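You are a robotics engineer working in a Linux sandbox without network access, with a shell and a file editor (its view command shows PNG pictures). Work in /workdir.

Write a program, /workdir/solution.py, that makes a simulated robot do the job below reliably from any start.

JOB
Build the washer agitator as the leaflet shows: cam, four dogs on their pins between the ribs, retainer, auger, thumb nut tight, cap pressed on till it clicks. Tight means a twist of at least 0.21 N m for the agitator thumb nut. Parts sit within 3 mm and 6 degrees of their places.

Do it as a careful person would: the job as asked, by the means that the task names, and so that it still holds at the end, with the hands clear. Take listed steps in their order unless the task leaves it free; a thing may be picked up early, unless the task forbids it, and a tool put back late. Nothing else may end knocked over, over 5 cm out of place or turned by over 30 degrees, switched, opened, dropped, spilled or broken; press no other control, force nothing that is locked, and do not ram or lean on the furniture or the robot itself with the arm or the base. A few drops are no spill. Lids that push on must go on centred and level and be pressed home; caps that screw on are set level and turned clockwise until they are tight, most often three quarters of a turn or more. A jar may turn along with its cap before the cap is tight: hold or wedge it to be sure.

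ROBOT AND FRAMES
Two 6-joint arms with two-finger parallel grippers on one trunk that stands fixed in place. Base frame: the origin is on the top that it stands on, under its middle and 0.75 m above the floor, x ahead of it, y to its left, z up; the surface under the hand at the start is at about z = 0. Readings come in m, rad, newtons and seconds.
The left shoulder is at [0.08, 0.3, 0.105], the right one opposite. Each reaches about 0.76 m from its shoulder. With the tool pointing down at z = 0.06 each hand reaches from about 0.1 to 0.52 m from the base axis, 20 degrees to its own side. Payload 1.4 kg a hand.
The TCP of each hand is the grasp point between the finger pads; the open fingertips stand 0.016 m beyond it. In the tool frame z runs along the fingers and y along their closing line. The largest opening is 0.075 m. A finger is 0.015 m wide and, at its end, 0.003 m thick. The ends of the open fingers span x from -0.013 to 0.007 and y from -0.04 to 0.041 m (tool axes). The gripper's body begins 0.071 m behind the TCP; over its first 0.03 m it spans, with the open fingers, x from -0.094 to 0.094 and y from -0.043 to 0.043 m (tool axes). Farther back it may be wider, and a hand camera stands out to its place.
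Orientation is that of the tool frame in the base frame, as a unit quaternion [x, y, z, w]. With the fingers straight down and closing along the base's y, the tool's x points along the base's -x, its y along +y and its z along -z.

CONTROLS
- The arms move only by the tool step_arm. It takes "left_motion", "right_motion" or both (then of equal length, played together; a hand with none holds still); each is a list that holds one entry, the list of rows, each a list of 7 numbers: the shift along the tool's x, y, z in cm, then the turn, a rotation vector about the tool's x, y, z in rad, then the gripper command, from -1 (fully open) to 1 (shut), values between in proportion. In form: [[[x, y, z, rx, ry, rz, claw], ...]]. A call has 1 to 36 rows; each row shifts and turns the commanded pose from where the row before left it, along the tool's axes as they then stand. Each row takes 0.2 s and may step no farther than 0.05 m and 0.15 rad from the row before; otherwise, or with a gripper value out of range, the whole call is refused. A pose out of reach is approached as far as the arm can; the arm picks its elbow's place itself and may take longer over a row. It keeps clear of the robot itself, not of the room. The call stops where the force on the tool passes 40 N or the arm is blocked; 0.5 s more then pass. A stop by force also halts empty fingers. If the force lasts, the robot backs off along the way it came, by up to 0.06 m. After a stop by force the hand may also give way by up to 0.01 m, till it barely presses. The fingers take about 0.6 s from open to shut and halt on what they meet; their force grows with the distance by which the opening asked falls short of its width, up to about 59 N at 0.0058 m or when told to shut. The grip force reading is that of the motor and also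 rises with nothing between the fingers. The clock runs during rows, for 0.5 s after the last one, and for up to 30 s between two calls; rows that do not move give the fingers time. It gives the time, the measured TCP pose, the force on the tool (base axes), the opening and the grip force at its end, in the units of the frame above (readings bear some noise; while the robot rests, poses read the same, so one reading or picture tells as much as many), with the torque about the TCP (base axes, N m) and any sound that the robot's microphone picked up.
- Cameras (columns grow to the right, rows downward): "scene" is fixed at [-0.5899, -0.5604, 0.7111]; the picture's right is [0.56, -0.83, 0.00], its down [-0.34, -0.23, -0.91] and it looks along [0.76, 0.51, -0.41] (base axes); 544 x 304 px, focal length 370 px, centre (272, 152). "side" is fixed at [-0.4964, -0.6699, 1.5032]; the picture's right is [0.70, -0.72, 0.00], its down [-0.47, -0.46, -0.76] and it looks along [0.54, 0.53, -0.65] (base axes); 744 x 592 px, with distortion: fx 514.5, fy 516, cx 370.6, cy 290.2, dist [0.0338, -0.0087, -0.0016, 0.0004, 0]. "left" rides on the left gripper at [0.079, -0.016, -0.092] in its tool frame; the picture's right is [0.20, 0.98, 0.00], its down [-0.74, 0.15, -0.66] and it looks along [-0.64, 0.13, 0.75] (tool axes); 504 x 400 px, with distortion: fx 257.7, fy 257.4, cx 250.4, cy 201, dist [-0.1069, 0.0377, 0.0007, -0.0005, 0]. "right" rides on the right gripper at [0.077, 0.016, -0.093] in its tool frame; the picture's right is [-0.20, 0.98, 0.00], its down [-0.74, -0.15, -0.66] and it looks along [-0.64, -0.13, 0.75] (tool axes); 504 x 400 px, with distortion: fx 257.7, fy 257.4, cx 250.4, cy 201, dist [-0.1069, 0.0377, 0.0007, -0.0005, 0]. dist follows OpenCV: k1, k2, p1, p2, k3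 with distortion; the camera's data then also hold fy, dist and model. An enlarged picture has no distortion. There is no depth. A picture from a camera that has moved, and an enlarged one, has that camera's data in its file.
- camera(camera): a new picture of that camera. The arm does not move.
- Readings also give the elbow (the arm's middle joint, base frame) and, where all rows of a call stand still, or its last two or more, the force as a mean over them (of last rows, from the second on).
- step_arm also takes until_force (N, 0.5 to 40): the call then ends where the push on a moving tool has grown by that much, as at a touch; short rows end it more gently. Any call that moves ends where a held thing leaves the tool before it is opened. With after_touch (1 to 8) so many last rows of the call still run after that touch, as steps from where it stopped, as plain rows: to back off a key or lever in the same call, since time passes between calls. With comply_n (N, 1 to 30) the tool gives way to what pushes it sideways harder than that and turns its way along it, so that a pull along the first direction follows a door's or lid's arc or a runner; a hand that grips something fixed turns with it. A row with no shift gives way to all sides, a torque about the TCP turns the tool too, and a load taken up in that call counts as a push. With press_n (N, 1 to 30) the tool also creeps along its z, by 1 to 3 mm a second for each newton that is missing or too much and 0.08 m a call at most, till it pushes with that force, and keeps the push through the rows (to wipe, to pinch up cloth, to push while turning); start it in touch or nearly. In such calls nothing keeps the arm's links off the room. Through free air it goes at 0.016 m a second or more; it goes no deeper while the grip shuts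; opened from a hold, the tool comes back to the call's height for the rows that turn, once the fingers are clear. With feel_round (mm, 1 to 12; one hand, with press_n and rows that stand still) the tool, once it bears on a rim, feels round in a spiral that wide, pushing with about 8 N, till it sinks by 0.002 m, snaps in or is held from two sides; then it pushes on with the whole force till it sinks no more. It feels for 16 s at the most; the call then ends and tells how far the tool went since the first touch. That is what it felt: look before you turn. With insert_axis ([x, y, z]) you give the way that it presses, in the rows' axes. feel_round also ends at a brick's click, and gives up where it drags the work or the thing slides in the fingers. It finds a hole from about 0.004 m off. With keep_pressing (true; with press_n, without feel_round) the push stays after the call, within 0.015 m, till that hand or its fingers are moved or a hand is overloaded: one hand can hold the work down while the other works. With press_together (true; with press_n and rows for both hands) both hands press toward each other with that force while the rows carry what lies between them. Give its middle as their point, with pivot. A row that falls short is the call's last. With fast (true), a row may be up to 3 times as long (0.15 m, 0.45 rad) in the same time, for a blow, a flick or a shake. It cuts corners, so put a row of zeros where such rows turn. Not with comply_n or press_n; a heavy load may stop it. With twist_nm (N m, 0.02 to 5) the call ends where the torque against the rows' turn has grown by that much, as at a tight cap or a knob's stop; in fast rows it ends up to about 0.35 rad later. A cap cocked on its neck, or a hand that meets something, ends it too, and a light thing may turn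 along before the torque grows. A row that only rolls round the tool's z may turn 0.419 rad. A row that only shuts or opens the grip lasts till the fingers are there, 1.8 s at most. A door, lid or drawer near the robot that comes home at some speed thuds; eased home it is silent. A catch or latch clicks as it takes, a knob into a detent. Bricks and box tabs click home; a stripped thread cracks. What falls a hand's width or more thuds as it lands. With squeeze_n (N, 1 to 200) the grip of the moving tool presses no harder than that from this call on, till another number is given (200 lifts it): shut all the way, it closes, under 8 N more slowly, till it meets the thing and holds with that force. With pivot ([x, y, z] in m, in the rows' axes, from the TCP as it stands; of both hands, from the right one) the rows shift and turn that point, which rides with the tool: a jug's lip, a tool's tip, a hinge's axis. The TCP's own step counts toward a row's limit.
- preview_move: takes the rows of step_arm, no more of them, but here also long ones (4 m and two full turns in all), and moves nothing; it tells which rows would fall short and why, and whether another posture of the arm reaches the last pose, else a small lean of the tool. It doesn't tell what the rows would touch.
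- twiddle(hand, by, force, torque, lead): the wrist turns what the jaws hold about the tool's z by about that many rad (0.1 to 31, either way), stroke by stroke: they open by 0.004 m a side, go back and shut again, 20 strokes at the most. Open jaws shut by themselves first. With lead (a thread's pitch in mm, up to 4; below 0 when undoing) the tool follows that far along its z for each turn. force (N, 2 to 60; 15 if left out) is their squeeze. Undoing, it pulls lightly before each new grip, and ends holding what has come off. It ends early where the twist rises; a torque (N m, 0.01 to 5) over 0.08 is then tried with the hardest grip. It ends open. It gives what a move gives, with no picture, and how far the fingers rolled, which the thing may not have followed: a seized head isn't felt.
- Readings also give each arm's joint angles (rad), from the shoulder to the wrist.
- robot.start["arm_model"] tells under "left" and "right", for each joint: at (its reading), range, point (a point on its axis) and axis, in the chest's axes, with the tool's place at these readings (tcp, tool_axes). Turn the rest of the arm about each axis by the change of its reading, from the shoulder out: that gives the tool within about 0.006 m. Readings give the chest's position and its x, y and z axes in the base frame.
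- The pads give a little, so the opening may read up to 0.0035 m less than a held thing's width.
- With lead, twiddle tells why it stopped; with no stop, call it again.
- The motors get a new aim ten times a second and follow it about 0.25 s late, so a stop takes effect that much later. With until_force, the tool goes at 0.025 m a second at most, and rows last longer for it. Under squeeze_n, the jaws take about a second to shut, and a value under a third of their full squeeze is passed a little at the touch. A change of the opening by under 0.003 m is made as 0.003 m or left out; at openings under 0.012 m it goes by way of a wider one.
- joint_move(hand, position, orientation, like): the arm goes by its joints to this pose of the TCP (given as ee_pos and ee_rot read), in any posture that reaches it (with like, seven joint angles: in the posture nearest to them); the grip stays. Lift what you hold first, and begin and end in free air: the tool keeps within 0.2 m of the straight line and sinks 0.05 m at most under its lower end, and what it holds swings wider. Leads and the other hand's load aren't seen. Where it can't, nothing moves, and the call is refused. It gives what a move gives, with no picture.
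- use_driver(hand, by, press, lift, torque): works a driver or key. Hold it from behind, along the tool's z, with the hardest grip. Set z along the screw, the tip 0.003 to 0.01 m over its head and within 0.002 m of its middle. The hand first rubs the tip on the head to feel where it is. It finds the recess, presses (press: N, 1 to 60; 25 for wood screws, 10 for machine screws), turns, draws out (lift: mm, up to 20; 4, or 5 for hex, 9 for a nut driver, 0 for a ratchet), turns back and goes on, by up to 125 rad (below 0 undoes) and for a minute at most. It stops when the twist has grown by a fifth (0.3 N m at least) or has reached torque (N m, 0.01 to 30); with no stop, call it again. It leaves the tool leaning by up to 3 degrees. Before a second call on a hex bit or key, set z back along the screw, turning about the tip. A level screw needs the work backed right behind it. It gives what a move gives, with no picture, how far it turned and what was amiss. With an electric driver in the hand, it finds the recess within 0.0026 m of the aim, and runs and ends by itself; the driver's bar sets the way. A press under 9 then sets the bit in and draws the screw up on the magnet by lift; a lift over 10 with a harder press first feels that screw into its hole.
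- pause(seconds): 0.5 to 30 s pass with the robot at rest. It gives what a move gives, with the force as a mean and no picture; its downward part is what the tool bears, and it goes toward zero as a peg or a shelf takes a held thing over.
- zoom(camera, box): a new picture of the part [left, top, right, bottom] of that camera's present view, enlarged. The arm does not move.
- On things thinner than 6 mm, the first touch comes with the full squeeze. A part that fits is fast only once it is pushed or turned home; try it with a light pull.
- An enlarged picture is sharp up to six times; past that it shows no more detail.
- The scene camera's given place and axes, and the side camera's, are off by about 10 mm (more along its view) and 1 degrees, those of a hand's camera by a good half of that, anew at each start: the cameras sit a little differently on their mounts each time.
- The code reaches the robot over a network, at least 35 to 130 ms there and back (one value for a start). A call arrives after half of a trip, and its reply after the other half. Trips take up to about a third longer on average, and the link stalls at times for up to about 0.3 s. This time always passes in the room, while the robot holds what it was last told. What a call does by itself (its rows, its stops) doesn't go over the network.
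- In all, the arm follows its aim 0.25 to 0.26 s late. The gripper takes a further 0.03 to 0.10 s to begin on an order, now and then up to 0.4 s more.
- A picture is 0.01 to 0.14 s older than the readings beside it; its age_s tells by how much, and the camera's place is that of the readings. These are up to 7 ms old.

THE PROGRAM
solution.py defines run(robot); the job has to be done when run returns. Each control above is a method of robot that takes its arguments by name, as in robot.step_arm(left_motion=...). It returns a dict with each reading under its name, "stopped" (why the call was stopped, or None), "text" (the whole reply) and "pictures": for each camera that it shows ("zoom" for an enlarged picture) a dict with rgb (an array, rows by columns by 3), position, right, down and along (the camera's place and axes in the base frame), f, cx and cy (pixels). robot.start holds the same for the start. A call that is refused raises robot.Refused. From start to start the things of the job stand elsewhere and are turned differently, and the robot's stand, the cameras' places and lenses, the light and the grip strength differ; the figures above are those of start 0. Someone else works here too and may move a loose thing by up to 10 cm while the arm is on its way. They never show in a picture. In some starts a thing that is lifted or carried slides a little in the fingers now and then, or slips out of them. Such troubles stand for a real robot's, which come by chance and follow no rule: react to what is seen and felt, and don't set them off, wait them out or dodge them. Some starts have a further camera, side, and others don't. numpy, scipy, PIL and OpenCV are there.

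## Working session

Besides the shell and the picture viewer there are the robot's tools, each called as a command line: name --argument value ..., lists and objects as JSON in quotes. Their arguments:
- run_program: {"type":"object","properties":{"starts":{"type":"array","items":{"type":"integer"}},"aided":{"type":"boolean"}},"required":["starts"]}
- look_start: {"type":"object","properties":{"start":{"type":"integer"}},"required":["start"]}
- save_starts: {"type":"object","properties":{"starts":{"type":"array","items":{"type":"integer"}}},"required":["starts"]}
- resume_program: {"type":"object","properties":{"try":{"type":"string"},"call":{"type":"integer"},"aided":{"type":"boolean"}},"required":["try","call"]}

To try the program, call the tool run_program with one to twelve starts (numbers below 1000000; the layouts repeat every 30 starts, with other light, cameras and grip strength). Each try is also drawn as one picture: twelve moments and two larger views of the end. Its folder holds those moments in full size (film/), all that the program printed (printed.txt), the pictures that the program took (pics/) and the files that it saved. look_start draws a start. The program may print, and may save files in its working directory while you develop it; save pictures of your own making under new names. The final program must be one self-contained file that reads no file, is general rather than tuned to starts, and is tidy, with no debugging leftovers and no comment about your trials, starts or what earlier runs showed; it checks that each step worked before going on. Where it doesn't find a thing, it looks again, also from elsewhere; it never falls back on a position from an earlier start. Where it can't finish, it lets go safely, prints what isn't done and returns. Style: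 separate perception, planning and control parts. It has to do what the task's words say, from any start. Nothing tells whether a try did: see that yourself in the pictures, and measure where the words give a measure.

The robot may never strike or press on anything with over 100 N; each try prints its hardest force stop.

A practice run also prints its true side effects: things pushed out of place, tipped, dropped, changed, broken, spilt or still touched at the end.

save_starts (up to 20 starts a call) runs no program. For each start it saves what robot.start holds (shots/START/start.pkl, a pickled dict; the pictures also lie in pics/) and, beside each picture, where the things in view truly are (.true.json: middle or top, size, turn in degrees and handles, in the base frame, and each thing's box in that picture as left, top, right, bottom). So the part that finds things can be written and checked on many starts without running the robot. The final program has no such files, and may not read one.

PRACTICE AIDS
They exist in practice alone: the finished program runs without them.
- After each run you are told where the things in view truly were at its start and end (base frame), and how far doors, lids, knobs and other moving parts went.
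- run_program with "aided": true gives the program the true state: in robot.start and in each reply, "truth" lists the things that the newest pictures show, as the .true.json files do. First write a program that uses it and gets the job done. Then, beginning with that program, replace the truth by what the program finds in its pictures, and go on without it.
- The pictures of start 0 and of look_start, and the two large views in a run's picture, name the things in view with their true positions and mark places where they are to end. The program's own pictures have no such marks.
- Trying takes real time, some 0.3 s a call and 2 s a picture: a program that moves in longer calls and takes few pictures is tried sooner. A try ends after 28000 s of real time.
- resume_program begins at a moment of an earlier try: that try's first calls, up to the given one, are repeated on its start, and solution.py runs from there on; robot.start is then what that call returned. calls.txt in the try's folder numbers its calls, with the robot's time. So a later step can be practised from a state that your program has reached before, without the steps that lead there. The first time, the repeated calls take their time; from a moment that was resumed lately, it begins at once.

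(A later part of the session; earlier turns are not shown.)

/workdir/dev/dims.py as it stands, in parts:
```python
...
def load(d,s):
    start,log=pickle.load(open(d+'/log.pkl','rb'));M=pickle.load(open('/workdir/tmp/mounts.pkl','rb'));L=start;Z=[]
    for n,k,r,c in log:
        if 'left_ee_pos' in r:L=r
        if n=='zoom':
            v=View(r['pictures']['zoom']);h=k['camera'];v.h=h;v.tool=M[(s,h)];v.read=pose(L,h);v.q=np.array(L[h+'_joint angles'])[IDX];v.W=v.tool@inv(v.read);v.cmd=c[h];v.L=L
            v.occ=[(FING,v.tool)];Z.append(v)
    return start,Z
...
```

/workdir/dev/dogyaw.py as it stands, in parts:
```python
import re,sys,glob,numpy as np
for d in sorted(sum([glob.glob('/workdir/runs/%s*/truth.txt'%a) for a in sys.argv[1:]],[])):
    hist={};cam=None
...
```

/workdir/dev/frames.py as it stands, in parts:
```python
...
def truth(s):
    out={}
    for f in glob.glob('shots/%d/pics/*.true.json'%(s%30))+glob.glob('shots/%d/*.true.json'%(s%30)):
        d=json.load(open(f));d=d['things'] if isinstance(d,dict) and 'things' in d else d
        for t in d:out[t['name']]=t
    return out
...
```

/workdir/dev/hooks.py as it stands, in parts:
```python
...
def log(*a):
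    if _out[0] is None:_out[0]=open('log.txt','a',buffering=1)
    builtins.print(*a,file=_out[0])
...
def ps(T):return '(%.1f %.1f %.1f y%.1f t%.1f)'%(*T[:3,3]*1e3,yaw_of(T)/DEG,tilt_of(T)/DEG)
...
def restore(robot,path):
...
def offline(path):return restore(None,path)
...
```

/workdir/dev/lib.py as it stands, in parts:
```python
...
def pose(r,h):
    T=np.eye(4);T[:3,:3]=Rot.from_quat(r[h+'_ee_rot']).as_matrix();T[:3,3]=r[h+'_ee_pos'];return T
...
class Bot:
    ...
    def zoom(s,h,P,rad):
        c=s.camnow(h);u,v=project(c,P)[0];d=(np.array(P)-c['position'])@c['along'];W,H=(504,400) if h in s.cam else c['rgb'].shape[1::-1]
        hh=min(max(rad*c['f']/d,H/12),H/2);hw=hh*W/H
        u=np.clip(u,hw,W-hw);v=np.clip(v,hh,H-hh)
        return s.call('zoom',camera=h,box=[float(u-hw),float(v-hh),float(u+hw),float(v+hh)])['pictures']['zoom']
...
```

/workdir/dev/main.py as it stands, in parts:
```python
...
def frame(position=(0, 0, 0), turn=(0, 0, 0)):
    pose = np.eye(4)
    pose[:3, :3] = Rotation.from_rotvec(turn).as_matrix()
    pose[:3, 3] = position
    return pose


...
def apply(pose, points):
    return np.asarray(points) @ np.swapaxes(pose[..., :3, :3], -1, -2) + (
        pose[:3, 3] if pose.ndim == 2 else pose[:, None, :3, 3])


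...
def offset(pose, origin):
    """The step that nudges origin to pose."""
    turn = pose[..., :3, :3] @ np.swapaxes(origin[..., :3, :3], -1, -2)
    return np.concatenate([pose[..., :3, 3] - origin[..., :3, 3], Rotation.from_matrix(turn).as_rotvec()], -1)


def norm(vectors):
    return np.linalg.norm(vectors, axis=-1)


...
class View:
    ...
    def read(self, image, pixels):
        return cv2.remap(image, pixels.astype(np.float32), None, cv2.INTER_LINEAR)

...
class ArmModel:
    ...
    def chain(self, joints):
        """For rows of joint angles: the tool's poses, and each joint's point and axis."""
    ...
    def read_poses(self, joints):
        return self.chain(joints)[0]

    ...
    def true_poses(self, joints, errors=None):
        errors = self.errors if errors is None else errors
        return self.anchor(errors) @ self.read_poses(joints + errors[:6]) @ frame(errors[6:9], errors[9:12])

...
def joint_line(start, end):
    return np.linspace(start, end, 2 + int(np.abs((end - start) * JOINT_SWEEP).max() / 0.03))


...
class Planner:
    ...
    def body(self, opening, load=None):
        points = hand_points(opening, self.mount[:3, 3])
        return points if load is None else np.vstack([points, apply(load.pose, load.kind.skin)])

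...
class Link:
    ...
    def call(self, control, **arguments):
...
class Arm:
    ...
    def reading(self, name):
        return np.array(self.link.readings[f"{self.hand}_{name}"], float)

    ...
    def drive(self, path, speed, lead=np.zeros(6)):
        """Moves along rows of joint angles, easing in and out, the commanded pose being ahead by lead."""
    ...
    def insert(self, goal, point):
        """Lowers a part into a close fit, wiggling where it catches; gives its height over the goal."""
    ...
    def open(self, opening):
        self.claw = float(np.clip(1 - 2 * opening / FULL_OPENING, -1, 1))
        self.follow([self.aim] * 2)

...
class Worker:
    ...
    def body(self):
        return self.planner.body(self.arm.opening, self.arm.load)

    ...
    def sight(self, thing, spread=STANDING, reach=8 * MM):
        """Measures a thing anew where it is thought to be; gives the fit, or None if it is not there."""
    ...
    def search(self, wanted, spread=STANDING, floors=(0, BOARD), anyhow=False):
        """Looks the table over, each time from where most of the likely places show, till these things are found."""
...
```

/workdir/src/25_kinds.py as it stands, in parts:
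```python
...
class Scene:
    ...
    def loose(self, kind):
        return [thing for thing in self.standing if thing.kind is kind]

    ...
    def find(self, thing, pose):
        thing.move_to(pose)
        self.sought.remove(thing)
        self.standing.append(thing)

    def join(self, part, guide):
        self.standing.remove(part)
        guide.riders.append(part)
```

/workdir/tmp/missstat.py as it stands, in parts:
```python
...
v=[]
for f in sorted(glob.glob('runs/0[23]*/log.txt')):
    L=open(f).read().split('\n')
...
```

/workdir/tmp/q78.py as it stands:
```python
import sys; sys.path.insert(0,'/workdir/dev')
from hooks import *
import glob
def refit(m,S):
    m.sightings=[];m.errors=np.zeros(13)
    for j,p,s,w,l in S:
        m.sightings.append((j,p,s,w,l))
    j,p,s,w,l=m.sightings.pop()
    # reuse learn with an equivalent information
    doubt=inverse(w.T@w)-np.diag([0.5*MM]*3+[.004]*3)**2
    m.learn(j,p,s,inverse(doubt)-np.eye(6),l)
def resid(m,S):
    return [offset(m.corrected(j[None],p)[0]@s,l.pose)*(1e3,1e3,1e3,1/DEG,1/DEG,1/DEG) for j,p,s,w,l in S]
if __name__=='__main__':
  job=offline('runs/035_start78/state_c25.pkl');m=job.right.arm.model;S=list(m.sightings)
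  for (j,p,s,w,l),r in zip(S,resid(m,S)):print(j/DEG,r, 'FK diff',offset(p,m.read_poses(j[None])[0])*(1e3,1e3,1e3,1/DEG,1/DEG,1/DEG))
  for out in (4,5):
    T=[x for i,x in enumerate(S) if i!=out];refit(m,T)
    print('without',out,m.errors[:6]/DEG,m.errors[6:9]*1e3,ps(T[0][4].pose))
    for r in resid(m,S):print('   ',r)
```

```bash
cd /workdir; cat > tmp/q78b.py <<'E'
import sys; sys.path.insert(0,'/workdir/dev');sys.path.insert(0,'/workdir/tmp')
from q78 import *
job=offline('runs/035_start78/state_c25.pkl');m=job.right.arm.model;S=list(m.sightings)
T=[x for i,x in enumerate(S) if i not in(4,5)];refit(m,T)
print(m.errors[:6]/DEG,m.errors[6:9]*1e3,m.errors[9:12]/DEG,ps(T[0][4].pose))
for (j,p,s,w,l),r in zip(S,resid(m,S)):
    # joint deviations that explain the sighting
    f=lambda d:offset(m.true_poses((j+d)[None])[0]@inverse(m.read_poses(j[None])[0])@p@s,l.pose)*(1,1,1,.2,.2,.2)
    out=[]
    for k in range(6):
        e=np.eye(6)[k];x=least_squares(lambda a:f(a[0]*e),[0.]);out.append('j%d %.1f:%.1f'%(k+1,x.x[0]/DEG,norm(x.fun)*1e3))
    print(r,*out)
E
python3 tmp/q78b.py; for i in 014 016 018 020; do ls runs/035_start78/pics | grep -E "^0(1[4-9]|2[0-4])" | tr '\n' ' '; break; done; grep -h age_s runs/035_start78/pics/0{1,2}*.json | head -20 | cut -c1-600
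```

```text
[ 0.  -0.4  2.2 -3.3  1.8 -2.8] [-0.9  0.8 -0.9] [ 0.2 -0.4 -0.1] (183.2 -77.2 0.0 y81.1 t0.0)
[ 0.4 -1.  -0.4  0.3 -0.2  0.1] j1 0.1:1.5 j2 0.1:1.5 j3 0.0:1.6 j4 0.0:1.6 j5 -0.1:1.5 j6 0.1:1.5
[-0.4  0.2  0.4 -0.   0.2  0.1] j1 -0.1:0.7 j2 0.0:0.8 j3 0.0:0.8 j4 0.0:0.8 j5 0.1:0.6 j6 -0.0:0.9
[-0.  -0.9 -1.4 -0.6  0.3 -0.2] j1 0.1:2.9 j2 -0.5:1.3 j3 -0.2:1.9 j4 -0.2:2.2 j5 -0.1:2.9 j6 -0.1:3.0
[-0.1  1.1  0.3  0.6  0.1 -0.2] j1 -0.0:2.5 j2 0.0:2.4 j3 0.0:2.4 j4 0.0:2.5 j5 0.2:1.7 j6 -0.3:2.2
[-16.4   2.3  -6.4  -1.8   0.8   2.8] j1 -3.3:11.3 j2 -2.4:17.2 j3 -1.4:17.0 j4 -1.7:15.1 j5 1.4:18.3 j6 1.2:21.0
[16.3 -7.7  1.7  0.6 -0.8 -2.2] j1 3.3:6.9 j2 0.9:19.2 j3 0.7:18.9 j4 0.8:18.7 j5 -2.2:11.6 j6 -1.1:19.6
[-0.3  0.2  1.4  0.2  0.2  0.3] j1 -0.2:1.8 j2 0.2:1.4 j3 0.1:1.6 j4 0.1:1.9 j5 0.1:1.8 j6 0.1:1.9
015_zoom.json 015_zoom.png 017_zoom.json 017_zoom.png 020_zoom.json 020_zoom.png 022_zoom.json 022_zoom.png {"position": [0.1382, -0.3211, 0.263], "right": [-0.6911, 0.7201, 0.0633], "down": [0.3899, 0.2975, 0.8715], "along": [0.6086, 0.627, -0.4863], "f": 321.3, "cx": 158.6, "cy": 270.6, "age_s": 0.02}
{"position": [0.0099, -0.2225, 0.2362], "right": [-0.5014, 0.858, 0.1122], "down": [0.389, 0.1078, 0.9149], "along": [0.7728, 0.5023, -0.3878], "f": 315.1, "cx": 254.4, "cy": 267.0, "age_s": 0.032}
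{"position": [0.0416, -0.2979, 0.2546], "right": [-0.7477, 0.6479, 0.1455], "down": [0.3469, 0.1943, 0.9176], "along": [0.5662, 0.7366, -0.37], "f": 360.3, "cx": 251.2, "cy": 301.3, "age_s": 0.024}
{"position": [0.1239, -0.3213, 0.1957], "right": [-0.92, 0.3408, 0.1938], "down": [0.2422, 0.1052, 0.9645], "along": [0.3083, 0.9342, -0.1793], "f": 346.5, "cx": 247.8, "cy": 293.2, "age_s": 0.036}
{"position": [0.0267, -0.3214, 0.2097], "right": [-0.7685, 0.607, 0.2025], "down": [0.2815, 0.0364, 0.9589], "along": [0.5747, 0.7939, -0.1988], "f": 399.5, "cx": 259.8, "cy": 311.5, "age_s": 0.022}
{"position": [0.1331, -0.267, 0.2681], "right": [-0.9116, 0.3936, 0.1183], "down": [0.3002, 0.441, 0.8458], "along": [0.2808, 0.8066, -0.5202], "f": 344.0, "cx": 245.5, "cy": 291.2, "age_s": 0.02}
{"position": [0.0286, -0.1958, 0.2717], "right": [-0.4489, 0.8886, 0.0941], "down": [0.5168, 0.1723, 0.8386], "along": [0.729, 0.425, -0.5366], "f": 342.4, "cx": 252.5, "cy": 289.8, "age_s": 0.041}
{"position": [0.1176, -0.2968, 0.2739], "right": [0.5602, 0.8226, 0.0972], "down": [0.4187, -0.3824, 0.8237], "along": [0.7147, -0.4207, -0.5586], "f": 257.7, "cx": 250.4, "cy": 201.0, "fy": 257.4, "dist": [-0.1069, 0.0377, 0.0007, -0.0005, 0], "model": "radial", "age_s": 0.042}
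{"position": [0.1176, -0.2968, 0.2739], "right": [0.5603, 0.8226, 0.0971], "down": [0.4188, -0.3825, 0.8236], "along": [0.7146, -0.4207, -0.5588], "f": 626.7, "cx": 190.9, "cy": 400.8, "age_s": 0.027}
```

```bash
cd /workdir; cat > tmp/q78c.py <<'E'
import sys,json,glob; sys.path.insert(0,'/workdir/dev');sys.path.insert(0,'/workdir/tmp')
from q78 import *
job=offline('runs/035_start78/state_c25.pkl');a=job.right.arm;m=a.model;S=list(m.sightings)
fs=sorted(glob.glob('runs/035_start78/pics/0[0-2]*zoom.json'));print([f[-13:] for f in fs])
for (j,p,s,w,l),f in zip(S,fs[1:]):
    d=json.load(open(f));C=frame(d['position'],Rotation.from_matrix(np.transpose([d[k] for k in('right','down','along')])).as_rotvec())
    print(f[-13:],d['age_s'],offset(C,p@a.given_mount)*(1e3,1e3,1e3,1/DEG,1/DEG,1/DEG))
E
python3 tmp/q78c.py
```

```text
['008_zoom.json', '010_zoom.json', '012_zoom.json', '015_zoom.json', '017_zoom.json', '020_zoom.json', '022_zoom.json', '025_zoom.json', '029_zoom.json']
010_zoom.json 0.02 [0.4 0.1 0.1 0.1 0.  0.1]
012_zoom.json 0.032 [ 0.3 -0.   0.3  0.   0.1 -0. ]
015_zoom.json 0.024 [ 0.6  0.1 -0.1 -0.   0.1 -0. ]
017_zoom.json 0.036 [ 0.7  0.   0.   0.   0.1 -0. ]
020_zoom.json 0.022 [ 0.4  0.5  0.1  0.1  0.1 -0.2]
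022_zoom.json 0.02 [ 0.3  1.2 -0.5  0.2  0.6  0.1]
025_zoom.json 0.041 [ 0.3  0.4 -0.4 -0.   0.1 -0. ]
```

```bash
cd /workdir; cat > tmp/q78d.py <<'E'
import sys; sys.path.insert(0,'/workdir/dev');sys.path.insert(0,'/workdir/tmp')
from q78 import *
job=offline('runs/035_start78/state_c25.pkl');m=job.right.arm.model;S=list(m.sightings)
T=[x for i,x in enumerate(S) if i not in(4,5)];refit(m,T)
for (j,p,s,w,l) in S[4:6]:
    f=lambda d:offset(m.true_poses((j+d)[None])[0]@inverse(m.read_poses(j[None])[0])@p@s,l.pose)*(1,1,1,.2,.2,.2)
    out=[]
    for ks in itertools.combinations(range(6),2):
        e=np.eye(6)[list(ks)];x=least_squares(lambda a:f(a@e),[0.,0]);out.append((round(norm(x.fun)*1e3,1),[k+1 for k in ks],x.x/DEG))
    print(sorted(out,key=lambda o:o[0])[:4]);print(least_squares(f,np.zeros(6)).x/DEG)
# residuals of all calibrations
import glob
rows=[]
for d in sorted(glob.glob('runs/0[23]*_start*')):
    fs=sorted(glob.glob(d+'/state_c*.pkl'),key=lambda f:int(f.split('_c')[-1][:-4]))
    if len(fs)<3 or d[5:8] in('034',) or int(d[5:8])<27:continue
    try:job=offline(fs[2])
    except Exception as e:continue
    for w in job.workers:
        m=w.arm.model
        for x,r in zip(m.sightings,resid(m,m.sightings)):rows.append((round(float(norm(r[:3])),1),d[5:],w.arm.hand,x[0]/DEG,r))
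rows.sort(key=lambda r:-r[0]);print(len(rows),np.percentile([r[0] for r in rows],[50,90,99]))
for r in rows[:14]:print(*r)
E
python3 tmp/q78d.py
```

```text
[(np.float64(4.6), [1, 4], array([-2.7, -1.2])), (np.float64(4.7), [1, 2], array([-3., -2.])), (np.float64(5.1), [1, 3], array([-3. , -1.1])), (np.float64(9.4), [1, 5], array([-4.8, -1.4]))]
[-21.9   1.   -0.4   4.9 -11.5 -16.8]
[(np.float64(3.4), [1, 6], array([3.9, 1.9])), (np.float64(5.4), [1, 2], array([3.3, 0.8])), (np.float64(5.4), [1, 3], array([3.3, 0.5])), (np.float64(5.4), [1, 4], array([3.2, 0.5]))]
[ 4.4  0.7 -0.3  0.2  0.4  2.2]Traceback (most recent call last):
  File "/workdir/tmp/q78d.py", line 15, in <module>
    fs=sorted(glob.glob(d+'/state_c*.pkl'),key=lambda f:int(f.split('_c')[-1][:-4]))
  File "/workdir/tmp/q78d.py", line 15, in <lambda>
    fs=sorted(glob.glob(d+'/state_c*.pkl'),key=lambda f:int(f.split('_c')[-1][:-4]))
                                                        ~~~^^^^^^^^^^^^^^^^^^^^^^^^
ValueError: invalid literal for int() with base 10: 'apdown'
```

```bash
cd /workdir; sed -i "s/state_c\*.pkl/state_c[0-9]*.pkl/" tmp/q78d.py; python3 tmp/q78d.py | tail -15
```

```text
938 [ 0.7  6.9 20. ]
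24.2 033_start62 right [ 99.2 -59.  122.9  82.8 114.6  38.9] [21.7 -8.6 -6.5 -2.8 -2.7 -0.1]
22.9 031_start28 right [ 72.4 -61.5 123.3  83.4 107.2  24. ] [-17.9  14.2  -2.3   0.3   1.3   2.1]
22.3 031_start28 right [ 46.4 -29.  108.5  82.8  90.4   5.9] [ 16.  -15.5   0.2  -0.3  -0.3  -2.2]
20.7 027_start6 left [-25.3   7.2 106.1  78.4  83.8  40.7] [-19.5   6.9   0.2   0.1   0.3   0.3]
20.7 031_start50 left [ -0.9 -24.9 107.2  85.2  73.9  12.3] [-2.1 20.6 -1.  -0.   0.2  0.3]
20.6 027_start6 left [ 28.   -8.1 121.2  79.2 129.8  98.3] [-19.1   7.7  -0.4   0.1   0.1  -0.4]
20.4 027_start6 left [ -39.4    0.8  116.6   80.5   54.1 -113. ] [-18.8   7.8  -0.1   0.1   0.2   0.2]
20.4 027_start6 left [ -6.2  -8.6 110.5  83.1  90.7 -99.9] [-18.8   7.8  -0.6   0.1   0.1  -0.3]
20.4 031_start44 right [ 26.5 -35.8 114.5  82.7  69.8 -42.6] [17.9 -9.8  1.3  0.4 -0.7 -3.7]
20.0 027_start2 right [ 89.8 -37.  110.8  84.3 110.6  51.4] [15.  12.9 -2.5 -0.2  0.   0.1]
19.9 030_start40 right [ 43.4 -35.6 118.8  70.6  88.8   0.7] [ 13.2 -14.8  -2.   -0.3   0.5   0. ]
19.7 027_start6 left [-21.1 -32.  122.2  77.6  81.5 -33.5] [-18.2   7.7  -0.4  -0.   -0.    0.2]
19.6 027_start6 left [ 10.7  -8.9 109.3  79.2  89.9   3. ] [-18.3   6.7  -0.9  -0.   -0.1  -0.1]
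19.6 027_start6 left [ -1.2 -11.6 121.3  68.1 109.4  63.1] [-18.    7.7  -0.6   0.   -0.    0. ]
```

```bash
cd /workdir; cat > tmp/q78e.py <<'E'
import sys; sys.path.insert(0,'/workdir/dev');sys.path.insert(0,'/workdir/tmp')
from q78 import *
import glob
n=0
for d in sorted(glob.glob('runs/0[23]*_start*')):
    fs=sorted(glob.glob(d+'/state_c[0-9]*.pkl'),key=lambda f:int(f.split('_c')[-1][:-4]))
    if len(fs)<3 or d[5:8] in('034',) or int(d[5:8])<27:continue
    try:job=offline(fs[1])
    except Exception as e:continue
    m=job.right.arm.model;R=resid(m,m.sightings);n+=1
    print(d[5:],' '.join('%4.1f'%norm(r[:3]) for r in R),'| j2',' '.join('%3.0f'%(x[0][1]/DEG) for x in m.sightings),'| j1',' '.join('%3.0f'%(x[0][0]/DEG) for x in m.sightings)) if max(norm(r[:3]) for r in R)>3 or min(x[0][1] for x in m.sightings)<-57*DEG else 0
print(n)
E
python3 tmp/q78e.py
```

```text
027_start12  6.9  7.4  7.7  6.6  7.4  6.5  6.9 | j2 -18 -24 -21 -36 -22 -39 -22 | j1  39  10  86  29  67  58  47
027_start2 14.9 18.1 18.4 18.7 18.5 19.5 20.0 | j2 -17 -25 -25 -19 -36 -42 -37 | j1  38 101   6  72  32  53  90
027_start4 10.7 10.1 10.7 10.8 10.8 10.8 11.0 | j2  -1 -50 -51 -51 -51 -51 -51 | j1  27  68  68  68  68  68  69
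027_start5 13.1 14.4 14.1 14.3 14.6 14.5 13.7 | j2 -15 -24 -20 -36 -33 -41 -23 | j1  47 -21  76   6  54  33  -6
027_start6 11.4  7.5  7.5 10.5  7.1  7.6  7.5 | j2 -17 -22 -23 -24 -40 -35 -35 | j1  39  87  23  65  55  34  76
027_start8  2.5  2.2  3.0  2.4  2.4  2.4  2.6 | j2 -18 -26 -23 -38 -43 -25 -36 | j1  41   2  72  16  41  51  63
027_start9  8.2  8.6  8.3  9.2  9.3  8.4  8.3 | j2 -13 -25 -32 -38 -45 -25 -25 | j1  64  23  86  37  72   6  48
029_start17  0.9  0.8  0.8  0.5  3.4  0.3  1.0 | j2 -27 -36 -19 -24  -8 -30 -34 | j1  17 106  65   8  49  85  36
029_start22  1.2  1.1  0.6  3.6  0.9  0.6  0.8 | j2 -28 -23 -29 -60 -25 -27 -27 | j1  16  83  55  93 101  42  19
029_start27  2.2  0.9  1.4  0.4  0.7  1.2  0.2 | j2 -28 -38 -43 -13 -36 -58 -21 | j1  17  69 -25  37  23  54  -7
030_start31  1.0  1.1  1.4  0.8  3.0  0.4  0.8 | j2 -28 -19 -43 -27 -11 -13 -31 | j1  16  90  59   0  44  66  83
030_start32  0.9  0.8  1.2  0.6  1.1  0.5  4.4 | j2 -28 -23 -43 -26 -15 -39 -14 | j1  17  89  59   3  51  32  60
030_start38  0.5  0.7  1.1  1.4  5.0  2.1  0.7 | j2 -27 -23 -46 -36 -61 -25 -28 | j1  16  72  47  64  64  52  41
030_start40  0.9  0.8  0.5  0.6  0.7 16.8 19.9 | j2 -28 -40 -19 -20 -18 -60 -36 | j1  17  92  55   1  72  59  43
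031_start28  1.0 22.9 22.3  4.3  1.1  0.9  0.5 | j2 -27 -61 -29 -23 -24 -35 -27 | j1  16  72  46  78  58  69  32
031_start44  0.6  1.0  0.8 15.5 20.4  0.5  0.3 | j2 -45 -36 -25 -63 -36 -28 -25 | j1  22  81  41  55  27  54  68
031_start45  0.4  3.5  0.5  0.8  0.8  0.7 15.3 | j2 -27 -36 -18 -21  -5 -16 -57 | j1  17  90  54   0  38  72  79
033_start62  2.1  1.8  2.3  1.7  0.9 24.2  0.1 | j2 -27 -22 -43 -27 -15 -59 -32 | j1  17  89  61   4  53  99  35
033_start70  0.6  0.9  1.6  1.6  1.3 19.3  9.8 | j2 -27 -40 -19 -19 -37 -61 -19 | j1  16  93  56  -1  43  62  75
033_start72  2.5  1.9  0.8  0.1 13.7  2.6  1.2 | j2 -28 -43 -22 -22 -62 -23 -14 | j1  17 106  65  13  44  84  40
033_start75  1.2  0.7  0.9  0.5  3.2  0.5  0.7 | j2 -27 -35 -17 -23  -5 -14 -34 | j1  17  90  55   2  40  71  47
035_start76  1.6  0.5  0.4  0.7  1.0  1.0  3.9 | j2 -28 -23 -25 -25 -39 -42 -14 | j1  16  69 -26  35 -10  25  24
035_start78  2.3  0.9  2.3  2.8 14.8 15.8  0.5 | j2 -28 -37 -46 -41 -61 -24 -25 | j1  17  80  55  12  33  46  69
035_start80  3.8  1.3  1.8  0.8  4.5 17.6  0.6 | j2 -28 -37 -48 -27 -63 -39 -30 | j1  17  65  44  51  65  10  37
035_start81  0.8  1.6  0.7  0.5  3.5  0.4  0.7 | j2 -28 -33 -10 -13 -52 -30 -31 | j1  17  84  48  -6  39  13  58
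67
```

```bash
cd /workdir; cat > tmp/q78f.py <<'E'
import sys; sys.path.insert(0,'/workdir/dev');sys.path.insert(0,'/workdir/tmp')
from q78 import *
import glob
rows=[]
for d in sorted(glob.glob('runs/0[23]*_start*')):
    fs=sorted(glob.glob(d+'/state_c[0-9]*.pkl'),key=lambda f:int(f.split('_c')[-1][:-4]))
    if len(fs)<3 or d[5:8] in('034',) or int(d[5:8])<29:continue
    job=offline(fs[1])
    w=job.right;m=w.arm.model;R=resid(m,m.sightings);body=w.planner.body(.075)
    for i,(x,r) in enumerate(zip(m.sightings,R)):
        T,P,A=m.chain(x[0][None]+m.errors[:6]*0);pts=apply(T[0],body);a,b=P[0,1],P[0,2]
        t=np.clip((pts-a)@(b-a)/((b-a)@(b-a)),0,1);dd=norm(pts-(a+t[:,None]*(b-a)));k=dd.argmin()
        rows.append((round(dd[k]*1e3),round(t[k],2),(body[k]*1e3).round(),round(float(norm(r[:3])),1),d[5:],i,x[0]/DEG))
rows.sort(key=lambda r:r[0])
for r in rows[:30]:print(*r)
print(m.points*1e3,m.axes,m.home/DEG)
E
python3 tmp/q78f.py
```

```text
33 0.4 [104.  24. -82.] 14.8 035_start78 4 [ 33.4 -61.3 122.7  84.7  69.9 -20.1]
43 0.52 [ 114.   24. -113.] 13.7 033_start72 4 [ 43.9 -62.3 121.   83.   80.5 -10.7]
46 0.48 [ 119.   16. -105.] 0.5 030_start37 3 [ 41.1 -49.6 119.2  81.6  90.3   1. ]
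48 0.43 [110.   4. -92.] 0.4 030_start37 1 [ 42.  -49.3 119.   81.7  90.9   3.3]
48 0.43 [110.   4. -92.] 0.8 030_start37 5 [ 42.4 -49.1 118.9  81.9  91.5   2.8]
48 0.43 [110.   4. -92.] 0.7 030_start37 6 [ 42.4 -49.1 118.9  81.9  91.5   2.8]
48 0.33 [ 93.  17. -74.] 15.5 031_start44 3 [ 55.3 -63.4 123.2  81.5  90.    0.4]
53 0.33 [ 97.   4. -84.] 4.5 035_start80 4 [ 65.5 -63.5 123.2  84.6 109.8  23.7]
54 0.43 [ 96.   3. -90.] 0.4 029_start19 2 [ 42.  -54.4 120.4  84.6  93.3   5.8]
54 0.43 [ 96.   3. -90.] 0.3 029_start19 3 [ 42.  -54.4 120.4  84.6  93.3   5.8]
54 0.43 [ 96.   3. -90.] 0.2 029_start19 4 [ 42.  -54.4 120.4  84.6  93.3   5.8]
54 0.33 [ 98.  -2. -85.] 22.9 031_start28 1 [ 72.4 -61.5 123.3  83.4 107.2  24. ]
55 0.43 [ 96.   3. -90.] 0.6 029_start19 5 [ 43.3 -54.3 120.4  84.6  94.    7.4]
55 0.43 [ 96.   3. -90.] 0.6 029_start19 6 [ 43.3 -54.3 120.4  84.6  94.    7.4]
56 0.42 [ 96.   3. -90.] 0.4 029_start19 1 [ 45.4 -54.4 120.4  84.5  95.2   9.1]
57 0.39 [ 96.   2. -90.] 16.8 030_start40 5 [ 59.2 -60.3 121.1  82.5  97.1  11.8]
59 0.57 [ 119.   16. -105.] 1.2 030_start37 2 [ 40.5 -34.9 110.6  85.7  90.3   0.9]
59 0.31 [101.   2. -88.] 5.0 030_start38 4 [ 64.  -61.5 123.6  81.  106.8  23.6]
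60 0.37 [ 93.   2. -87.] 19.3 033_start70 5 [ 62.4 -61.  121.3  83.2  99.   14.2]
61 0.34 [ 108.   16. -104.] 3.5 035_start81 4 [ 39.5 -51.5 122.   72.5  91.4   1. ]
62 0.53 [110.  24. -97.] 2.3 035_start78 2 [ 54.9 -46.1 112.8  85.6  85.2  -2.7]
63 0.38 [ 105.   19. -100.] 0.9 031_start50 6 [ 36.8 -45.6 120.   76.4  92.1   1. ]
63 0.23 [113.  17. -98.] 2.4 031_start51 5 [ 37.7 -44.9 123.6  64.8  89.8  -0.9]
64 0.38 [ 108.   14. -101.] 0.5 035_start83 6 [ 38.1 -42.8 119.   75.5  88.4   0.2]
65 0.38 [107.  14. -98.] 1.4 029_start20 2 [ 42.1 -44.6 118.5  77.1  94.8   4.8]
65 0.39 [106.  20. -98.] 1.1 033_start71 2 [ 44.3 -42.2 118.4  76.4  87.2  -1.9]
66 0.4 [ 106.   18. -103.] 1.4 029_start18 2 [ 58.7 -43.8 119.5  76.3  87.    1. ]
66 0.44 [102.   3. -85.] 1.5 029_start23 2 [ 43.  -45.7 113.3  84.   91.7   5.4]
66 0.45 [ 95.   6. -88.] 0.9 031_start50 2 [ 41.6 -48.6 114.8  85.   94.8   5. ]
66 0.18 [ 88.  40. -82.] 2.8 035_start78 3 [ 11.6 -41.  122.7  83.7  52.6 -60.8]
[[  60.1 -299.9   64. ]
 [  74.7 -313.6  104.9]
 [  91.6 -329.6  367.9]
 [ 275.1 -502.5  359.9]
 [ 303.9 -529.6  285.9]
 [ 274.9 -502.8  250.6]] [[ 0.   0.   1. ]
 [ 0.7  0.7  0. ]
 [ 0.7  0.7  0. ]
 [ 0.7  0.7  0. ]
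 [-0.7  0.7 -0. ]
 [-0.  -0.  -1. ]] [-43.3   5.1 100.5  74.4  90.5 -43.3]
```

```bash
cd /workdir; cat > solution.py <<'E'
import sys; sys.path.insert(0,'/workdir/dev');sys.path.insert(0,'/workdir/tmp')
from q78 import *
def run(robot):
    job=restore(robot,'/workdir/runs/035_start78/state_c25.pkl');w=job.right;a=w.arm;m=a.model;S=list(m.sightings)
    refit(m,[x for i,x in enumerate(S) if i not in(4,5)]);L=S[0][4].pose.copy()
    job.link.readings=robot.start;a.aim=a.read_pose
    base,=job.scene.loose(BASE)
    def see(tag):
        base.pose=L.copy();f=w.sight(base,ROUGH,25*MM)
        print(tag,'j',a.joints/DEG,'F',a.reading('force'),'T',a.reading('torque'),'res',f and offset(f.pose,L)*(1e3,1e3,1e3,1/DEG,1/DEG,1/DEG))
    see('now')
    for t in(.5,.5,2):job.link.call('pause',seconds=t);see('pause')
    job.link.call('camera',camera='scene');job.link.call('camera',camera='right')
    for k in (5,6,5,4,5):
        a.drive(joint_line(a.joints,S[k][0]),.18);see('at %d'%k)
        for t in(.5,2):job.link.call('pause',seconds=t);see(' pause')
E
```

```text
(no output)
```

resume_program --try "035_start78" --call 15

```text
start 78: the program ran to its end; ended at 66 s after 39 calls; force stops 0; side effects: none; picture: runs/036_start78/film.png
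truly, at the start (base frame, m): agitator base middle [0.179, -0.084, 0.076], turned -99.0 degrees; agitator cam middle [0.227, 0.3, 0.026], turned -89.0 degrees; agitator dog middle [0.323, 0.322, 0.015], turned 1.0 degrees; agitator dog middle [0.324, 0.27, 0.015], turned 1.0 degrees; agitator dog middle [0.325, 0.218, 0.015], turned 1.0 degrees; agitator dog middle [0.327, 0.166, 0.015], turned 1.0 degrees; dog retainer middle [0.23, 0.172, 0.017], turned -23.0 degrees; agitator auger middle [0.296, -0.359, 0.05], turned -95.0 degrees; agitator thumb nut middle [0.254, -0.45, 0.016], turned 126.0 degrees; agitator cap middle [0.329, -0.474, 0.024], turned -95.0 degrees; dog parts board middle [0.272, 0.243, 0.006], turned -89.0 degrees; spray bottle trigger middle [0.523, -0.384, 0.225], turned to -0.0 degrees (shut 0.0, open 20.0); auger parts board middle [0.292, -0.399, 0.006], turned -95.0 degrees; spray bottle middle [0.56, -0.382, 0.135], turned 3.0 degrees; dish sponge middle [0.6, 0.246, 0.016]; washing machine agitator leaflet middle [0.548, -0.07, 0.133], turned -92.0 degrees
truly, at the end (base frame, m): agitator base middle [0.179, -0.084, 0.076], turned -99.0 degrees; agitator cam middle [0.227, 0.3, 0.026], turned -89.0 degrees; agitator dog middle [0.323, 0.322, 0.015], turned 1.0 degrees; agitator dog middle [0.324, 0.27, 0.015], turned 1.0 degrees; agitator dog middle [0.325, 0.218, 0.015], turned 1.0 degrees; agitator dog middle [0.327, 0.166, 0.015], turned 1.0 degrees; dog retainer middle [0.23, 0.172, 0.017], turned -23.0 degrees; agitator auger middle [0.296, -0.359, 0.05], turned -95.0 degrees; agitator thumb nut middle [0.254, -0.45, 0.016], turned 126.0 degrees; agitator cap middle [0.329, -0.474, 0.024], turned -95.0 degrees; dog parts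 board middle [0.272, 0.243, 0.006], turned -89.0 degrees; auger parts board middle [0.292, -0.399, 0.006], turned -95.0 degrees; dish sponge middle [0.6, 0.246, 0.016]; washing machine agitator leaflet middle [0.548, -0.07, 0.133], turned -92.0 degrees; spray bottle trigger middle [0.523, -0.384, 0.225], turned to -0.0 degrees (shut 0.0, open 20.0)
truly, parts that move: spray bottle trigger turns from 0 (shut) to 20 (open) degrees: -0 at the start, -0 to -0 on the way, -0 at the end
now j [ 33.4 -61.3 122.7  84.7  69.9 -20.1] F [0.1 0.6 1.7] T [-0.   0.   0.1] res [-17.4   3.9  -5.6  -1.6   0.8   3.1]
pause j [ 33.6 -61.4 122.7  84.7  70.6 -19.3] F [ 0.4 -0.9  0.4] T [-0.  0.  0.] res [-1.9 -4.1 -5.5 -2.   0.1  0.1]
pause j [ 33.6 -61.4 122.7  84.7  70.6 -19.3] F [ 0.7 -1.3  0.3] T [0.  0.  0.1] res [-1.9 -4.2 -5.5 -2.   0.1  0.1]
pause j [ 33.6 -61.4 122.7  84.7  70.6 -19.3] F [ 1.  -1.5 -0.3] T [0. 0. 0.] res [-2.  -4.2 -5.6 -2.   0.2  0.1]
at 5 j [ 45.8 -24.3 105.1  84.5  80.  -28.4] F [-2.5  0.3 -2.7] T [-0.  -0.  -0.1] res [15.2 -7.3  1.   0.6 -0.6 -2.3]
 pause j [ 45.3 -24.3 105.1  84.5  79.6 -29.1] F [-2.6  0.3 -1.6] T [-0.  -0.1 -0.1] res [-1.2  1.6  0.9  0.9  0.2 -0.1]
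 pause j [ 45.3 -24.3 105.   84.5  79.5 -29.1] F [-1.7 -0.2 -1.5] T [-0.   0.  -0.1] res [-1.3  1.6  0.7  0.8  0.2 -0. ]
at 6 j [ 68.3 -25.6 105.2  84.7  97.4  30.5] F [ 2.2 -0.9 -3. ] T [0.  0.  0.1] res [-0.1 -0.2  0.9  0.1  0.1  0.2]
 pause j [ 68.3 -25.6 105.2  84.7  97.4  30.5] F [ 0.8 -1.  -3.3] T [0.  0.1 0. ] res [-0.2  0.1  0.9  0.2  0.2  0.2]
 pause j [ 68.3 -25.6 105.1  84.7  97.4  30.5] F [ 0.3 -1.7 -1.4] T [0. 0. 0.] res [-0.2  0.1  1.   0.1  0.2  0.2]
at 5 j [ 45.4 -24.1 104.5  85.4  79.2 -29.4] F [-3.2  0.5 -2.9] T [-0.1 -0.  -0.1] res [-1.   2.4  1.3  1.   0.2 -0.2]
 pause j [ 45.4 -24.1 104.5  85.4  79.3 -29.5] F [-0.9  0.9 -0.1] T [-0.1  0.  -0. ] res [-0.5  2.2  1.3  1.   0.1 -0.2]
 pause j [ 45.3 -24.1 104.5  85.4  79.3 -29.5] F [-0.9 -0.1 -2.1] T [-0. -0. -0.] res [-0.6  2.1  1.3  0.9  0.1 -0.2]
at 4 j [ 41.1 -61.7 122.4  83.2  74.7 -13.3] F [ 0.3 -1.4  2. ] T [-0.   0.1  0.1] res [-13.2  -0.1  -6.6  -2.    0.7   1.7]
 pause j [ 41.4 -61.7 122.4  83.2  75.3 -12.7] F [ 1.4 -1.5  1.5] T [0.  0.  0.1] res [-2.3 -5.9 -6.7 -2.3  0.1  0. ]
 pause j [ 41.4 -61.7 122.4  83.2  75.3 -12.7] F [ 0.5 -1.5  1.2] T [0.  0.  0.1] res [-2.3 -5.9 -6.6 -2.3  0.1  0. ]
at 5 j [ 45.4 -24.5 105.4  84.4  80.3 -28.9] F [-1.1 -0.2 -2.2] T [-0.  -0.  -0.1] res [18.4 -9.8  0.9  0.6 -0.3 -3.1]
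 pause j [ 45.2 -24.5 105.3  84.4  79.4 -29.6] F [-2.7  0.1 -1.5] T [-0.  -0.1 -0.1] res [-0.7  1.9  1.   0.9  0.1 -0.2]
 pause j [ 45.1 -24.5 105.3  84.4  79.4 -29.6] F [-2.3  0.2 -2. ] T [-0.  -0.  -0.1] res [-0.7  1.8  1.   0.8  0.1 -0.2]
```

```bash
cd /workdir; cat > tmp/q78g.py <<'E'
import sys,re; sys.path.insert(0,'/workdir/dev');sys.path.insert(0,'/workdir/tmp')
from q78 import *
import glob
rows=[];runs=[]
for d in sorted(glob.glob('runs/0[23]*_start*')):
    fs=sorted(glob.glob(d+'/state_c[0-9]*.pkl'),key=lambda f:int(f.split('_c')[-1][:-4]))
    if len(fs)<3 or d[5:8] in('034',) or int(d[5:8])<29:continue
    job=offline(fs[1])
    w=job.right;m=w.arm.model;R=resid(m,m.sightings);rad=[]
    for i,(x,r) in enumerate(zip(m.sightings,R)):
        T,P,A=m.chain(x[0][None]);u=np.cross(A[0,1],UP);u=u*np.sign(u@(P[0,3]-P[0,2]));rad.append([(P[0,k]-P[0,0])@u*1e3 for k in(3,4)])
        rows.append((round(rad[-1][1]),round(rad[-1][0]),round(float(norm(r[:3])),1),d[5:],i,x[0]/DEG))
    L=open(d+'/log.txt').read();L=L[L.find('fit dog 1'):]
    ds=[norm([float(v) for v in x.split()][:2]) for x in re.findall(r'sight (?:cam|base|auger) 0\.[5-9]\d \(.*?\) d \[(.*?)\]',L)]
    t=re.search(r'base \[ *(-?\d+) +(-?\d+)',open(d+'/truth.txt').read().split('\nc2')[1]) if os.path.exists(d+'/truth.txt') else None
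    e=(m.sightings[-1][4].pose[:2,3]*1e3-(int(t[1]),int(t[2]))) if t else None
    if ds:runs.append((round(float(np.percentile(ds,95)),1),round(float(max(ds)),1),round(max(float(norm(r[:3])) for r in R),1),d[5:],e,norm(m.sightings[-1][4].pose[:2,3]-m.points[0,:2]).round(3)))
rows.sort(key=lambda r:r[0])
for r in rows[:34]:print(*r)
print(np.percentile([r[0] for r in rows],[10,25,50,75]))
runs.sort(key=lambda r:-r[0])
for r in runs[:16]:print(*r)
print(np.median([r[0] for r in runs]))
E
python3 tmp/q78g.py
```

```text
40 -35 4.5 035_start80 4 [ 65.5 -63.5 123.2  84.6 109.8  23.7]
41 -35 13.7 033_start72 4 [ 43.9 -62.3 121.   83.   80.5 -10.7]
42 -35 15.5 031_start44 3 [ 55.3 -63.4 123.2  81.5  90.    0.4]
48 -28 19.3 033_start70 5 [ 62.4 -61.  121.3  83.2  99.   14.2]
49 -25 14.8 035_start78 4 [ 33.4 -61.3 122.7  84.7  69.9 -20.1]
50 -24 22.9 031_start28 1 [ 72.4 -61.5 123.3  83.4 107.2  24. ]
51 -25 16.8 030_start40 5 [ 59.2 -60.3 121.1  82.5  97.1  11.8]
53 -21 3.6 029_start22 3 [ 92.7 -60.1 121.9  84.  115.3  39.1]
53 -23 5.0 030_start38 4 [ 64.  -61.5 123.6  81.  106.8  23.6]
56 -19 15.3 031_start45 6 [ 79.4 -57.1 117.3  83.7 114.5  33.8]
58 -18 1.2 029_start27 5 [ 54.5 -57.8 119.   82.6 111.1  30.5]
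61 -13 24.2 033_start62 5 [ 99.2 -59.  122.9  82.8 114.6  38.9]
76 5 0.4 029_start19 1 [ 45.4 -54.4 120.4  84.5  95.2   9.1]
76 5 0.4 029_start19 2 [ 42.  -54.4 120.4  84.6  93.3   5.8]
76 5 0.3 029_start19 3 [ 42.  -54.4 120.4  84.6  93.3   5.8]
76 5 0.2 029_start19 4 [ 42.  -54.4 120.4  84.6  93.3   5.8]
76 5 0.6 029_start19 5 [ 43.3 -54.3 120.4  84.6  94.    7.4]
76 5 0.6 029_start19 6 [ 43.3 -54.3 120.4  84.6  94.    7.4]
82 4 0.9 035_start87 3 [ 50.4 -54.9 121.2  73.8 100.4  15.9]
84 12 1.4 029_start26 6 [ 54.  -49.7 113.5  85.   92.7  12.6]
84 11 1.8 030_start35 6 [ 57.4 -49.8 113.4  84.5  92.   10.4]
85 13 1.1 035_start86 6 [ 50.  -49.9 114.3  84.3  90.9   9. ]
90 18 0.4 030_start33 6 [ 61.3 -51.9 120.5  80.5 102.3  19.3]
91 20 0.8 030_start33 1 [ 60.3 -51.6 120.5  81.  101.2  16.7]
92 22 0.9 031_start50 2 [ 41.6 -48.6 114.8  85.   94.8   5. ]
92 20 0.7 033_start63 5 [ 60.7 -50.5 118.1  81.6 101.4  18.7]
92 22 1.8 035_start80 2 [ 43.7 -48.  113.5  85.8  95.5   6.7]
94 23 0.7 029_start20 6 [ 45.8 -47.5 113.   85.2  95.7   7.4]
94 23 1.2 031_start49 6 [ 56.4 -47.5 113.   85.5  94.7   8.7]
94 23 0.4 033_start63 1 [ 60.1 -50.1 118.3  81.6 101.3  16.6]
98 26 0.8 030_start34 5 [ 65.3 -49.9 119.3  79.8  90.7   8.2]
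98 27 0.5 030_start37 3 [ 41.1 -49.6 119.2  81.6  90.3   1. ]
99 29 0.4 030_start37 1 [ 42.  -49.3 119.   81.7  90.9   3.3]
99 30 0.8 030_start37 5 [ 42.4 -49.1 118.9  81.9  91.5   2.8]
[103.9 146.  186.  204. ]
8.5 12.2 15.8 035_start78 [10.1 12.2] 0.262
7.1 8.7 19.3 033_start70 [ 1.3 -4.6] 0.278
6.2 7.8 1.4 030_start33 [4.2 1.6] 0.214
4.8 5.5 1.0 031_start50 [-0.2  7.4] 0.24
4.6 6.3 1.8 030_start35 [4.8 6.1] 0.238
4.6 6.9 1.4 033_start63 [2.6 0.2] 0.212
4.5 6.7 24.2 033_start62 [ 6.8 13.7] 0.265
4.4 5.5 1.5 029_start16 [ 88.4 -41.6] 0.329
4.2 4.9 17.6 035_start80 [ 0.4 -1.2] 0.235
4.0 4.1 15.3 031_start45 [3.8 4.1] 0.301
3.8 4.0 3.4 029_start17 [1.2 0.9] 0.282
3.7 4.6 1.5 029_start23 [2.9 4.7] 0.251
3.6 3.9 3.0 030_start31 [0.7 1.9] 0.272
3.5 3.9 1.2 033_start68 [2.1 2.4] 0.247
3.4 5.6 0.7 031_start46 [1.7 2.4] 0.257
3.2 3.6 1.9 035_start82 [ 0.8 -0.1] 0.242
2.6
```

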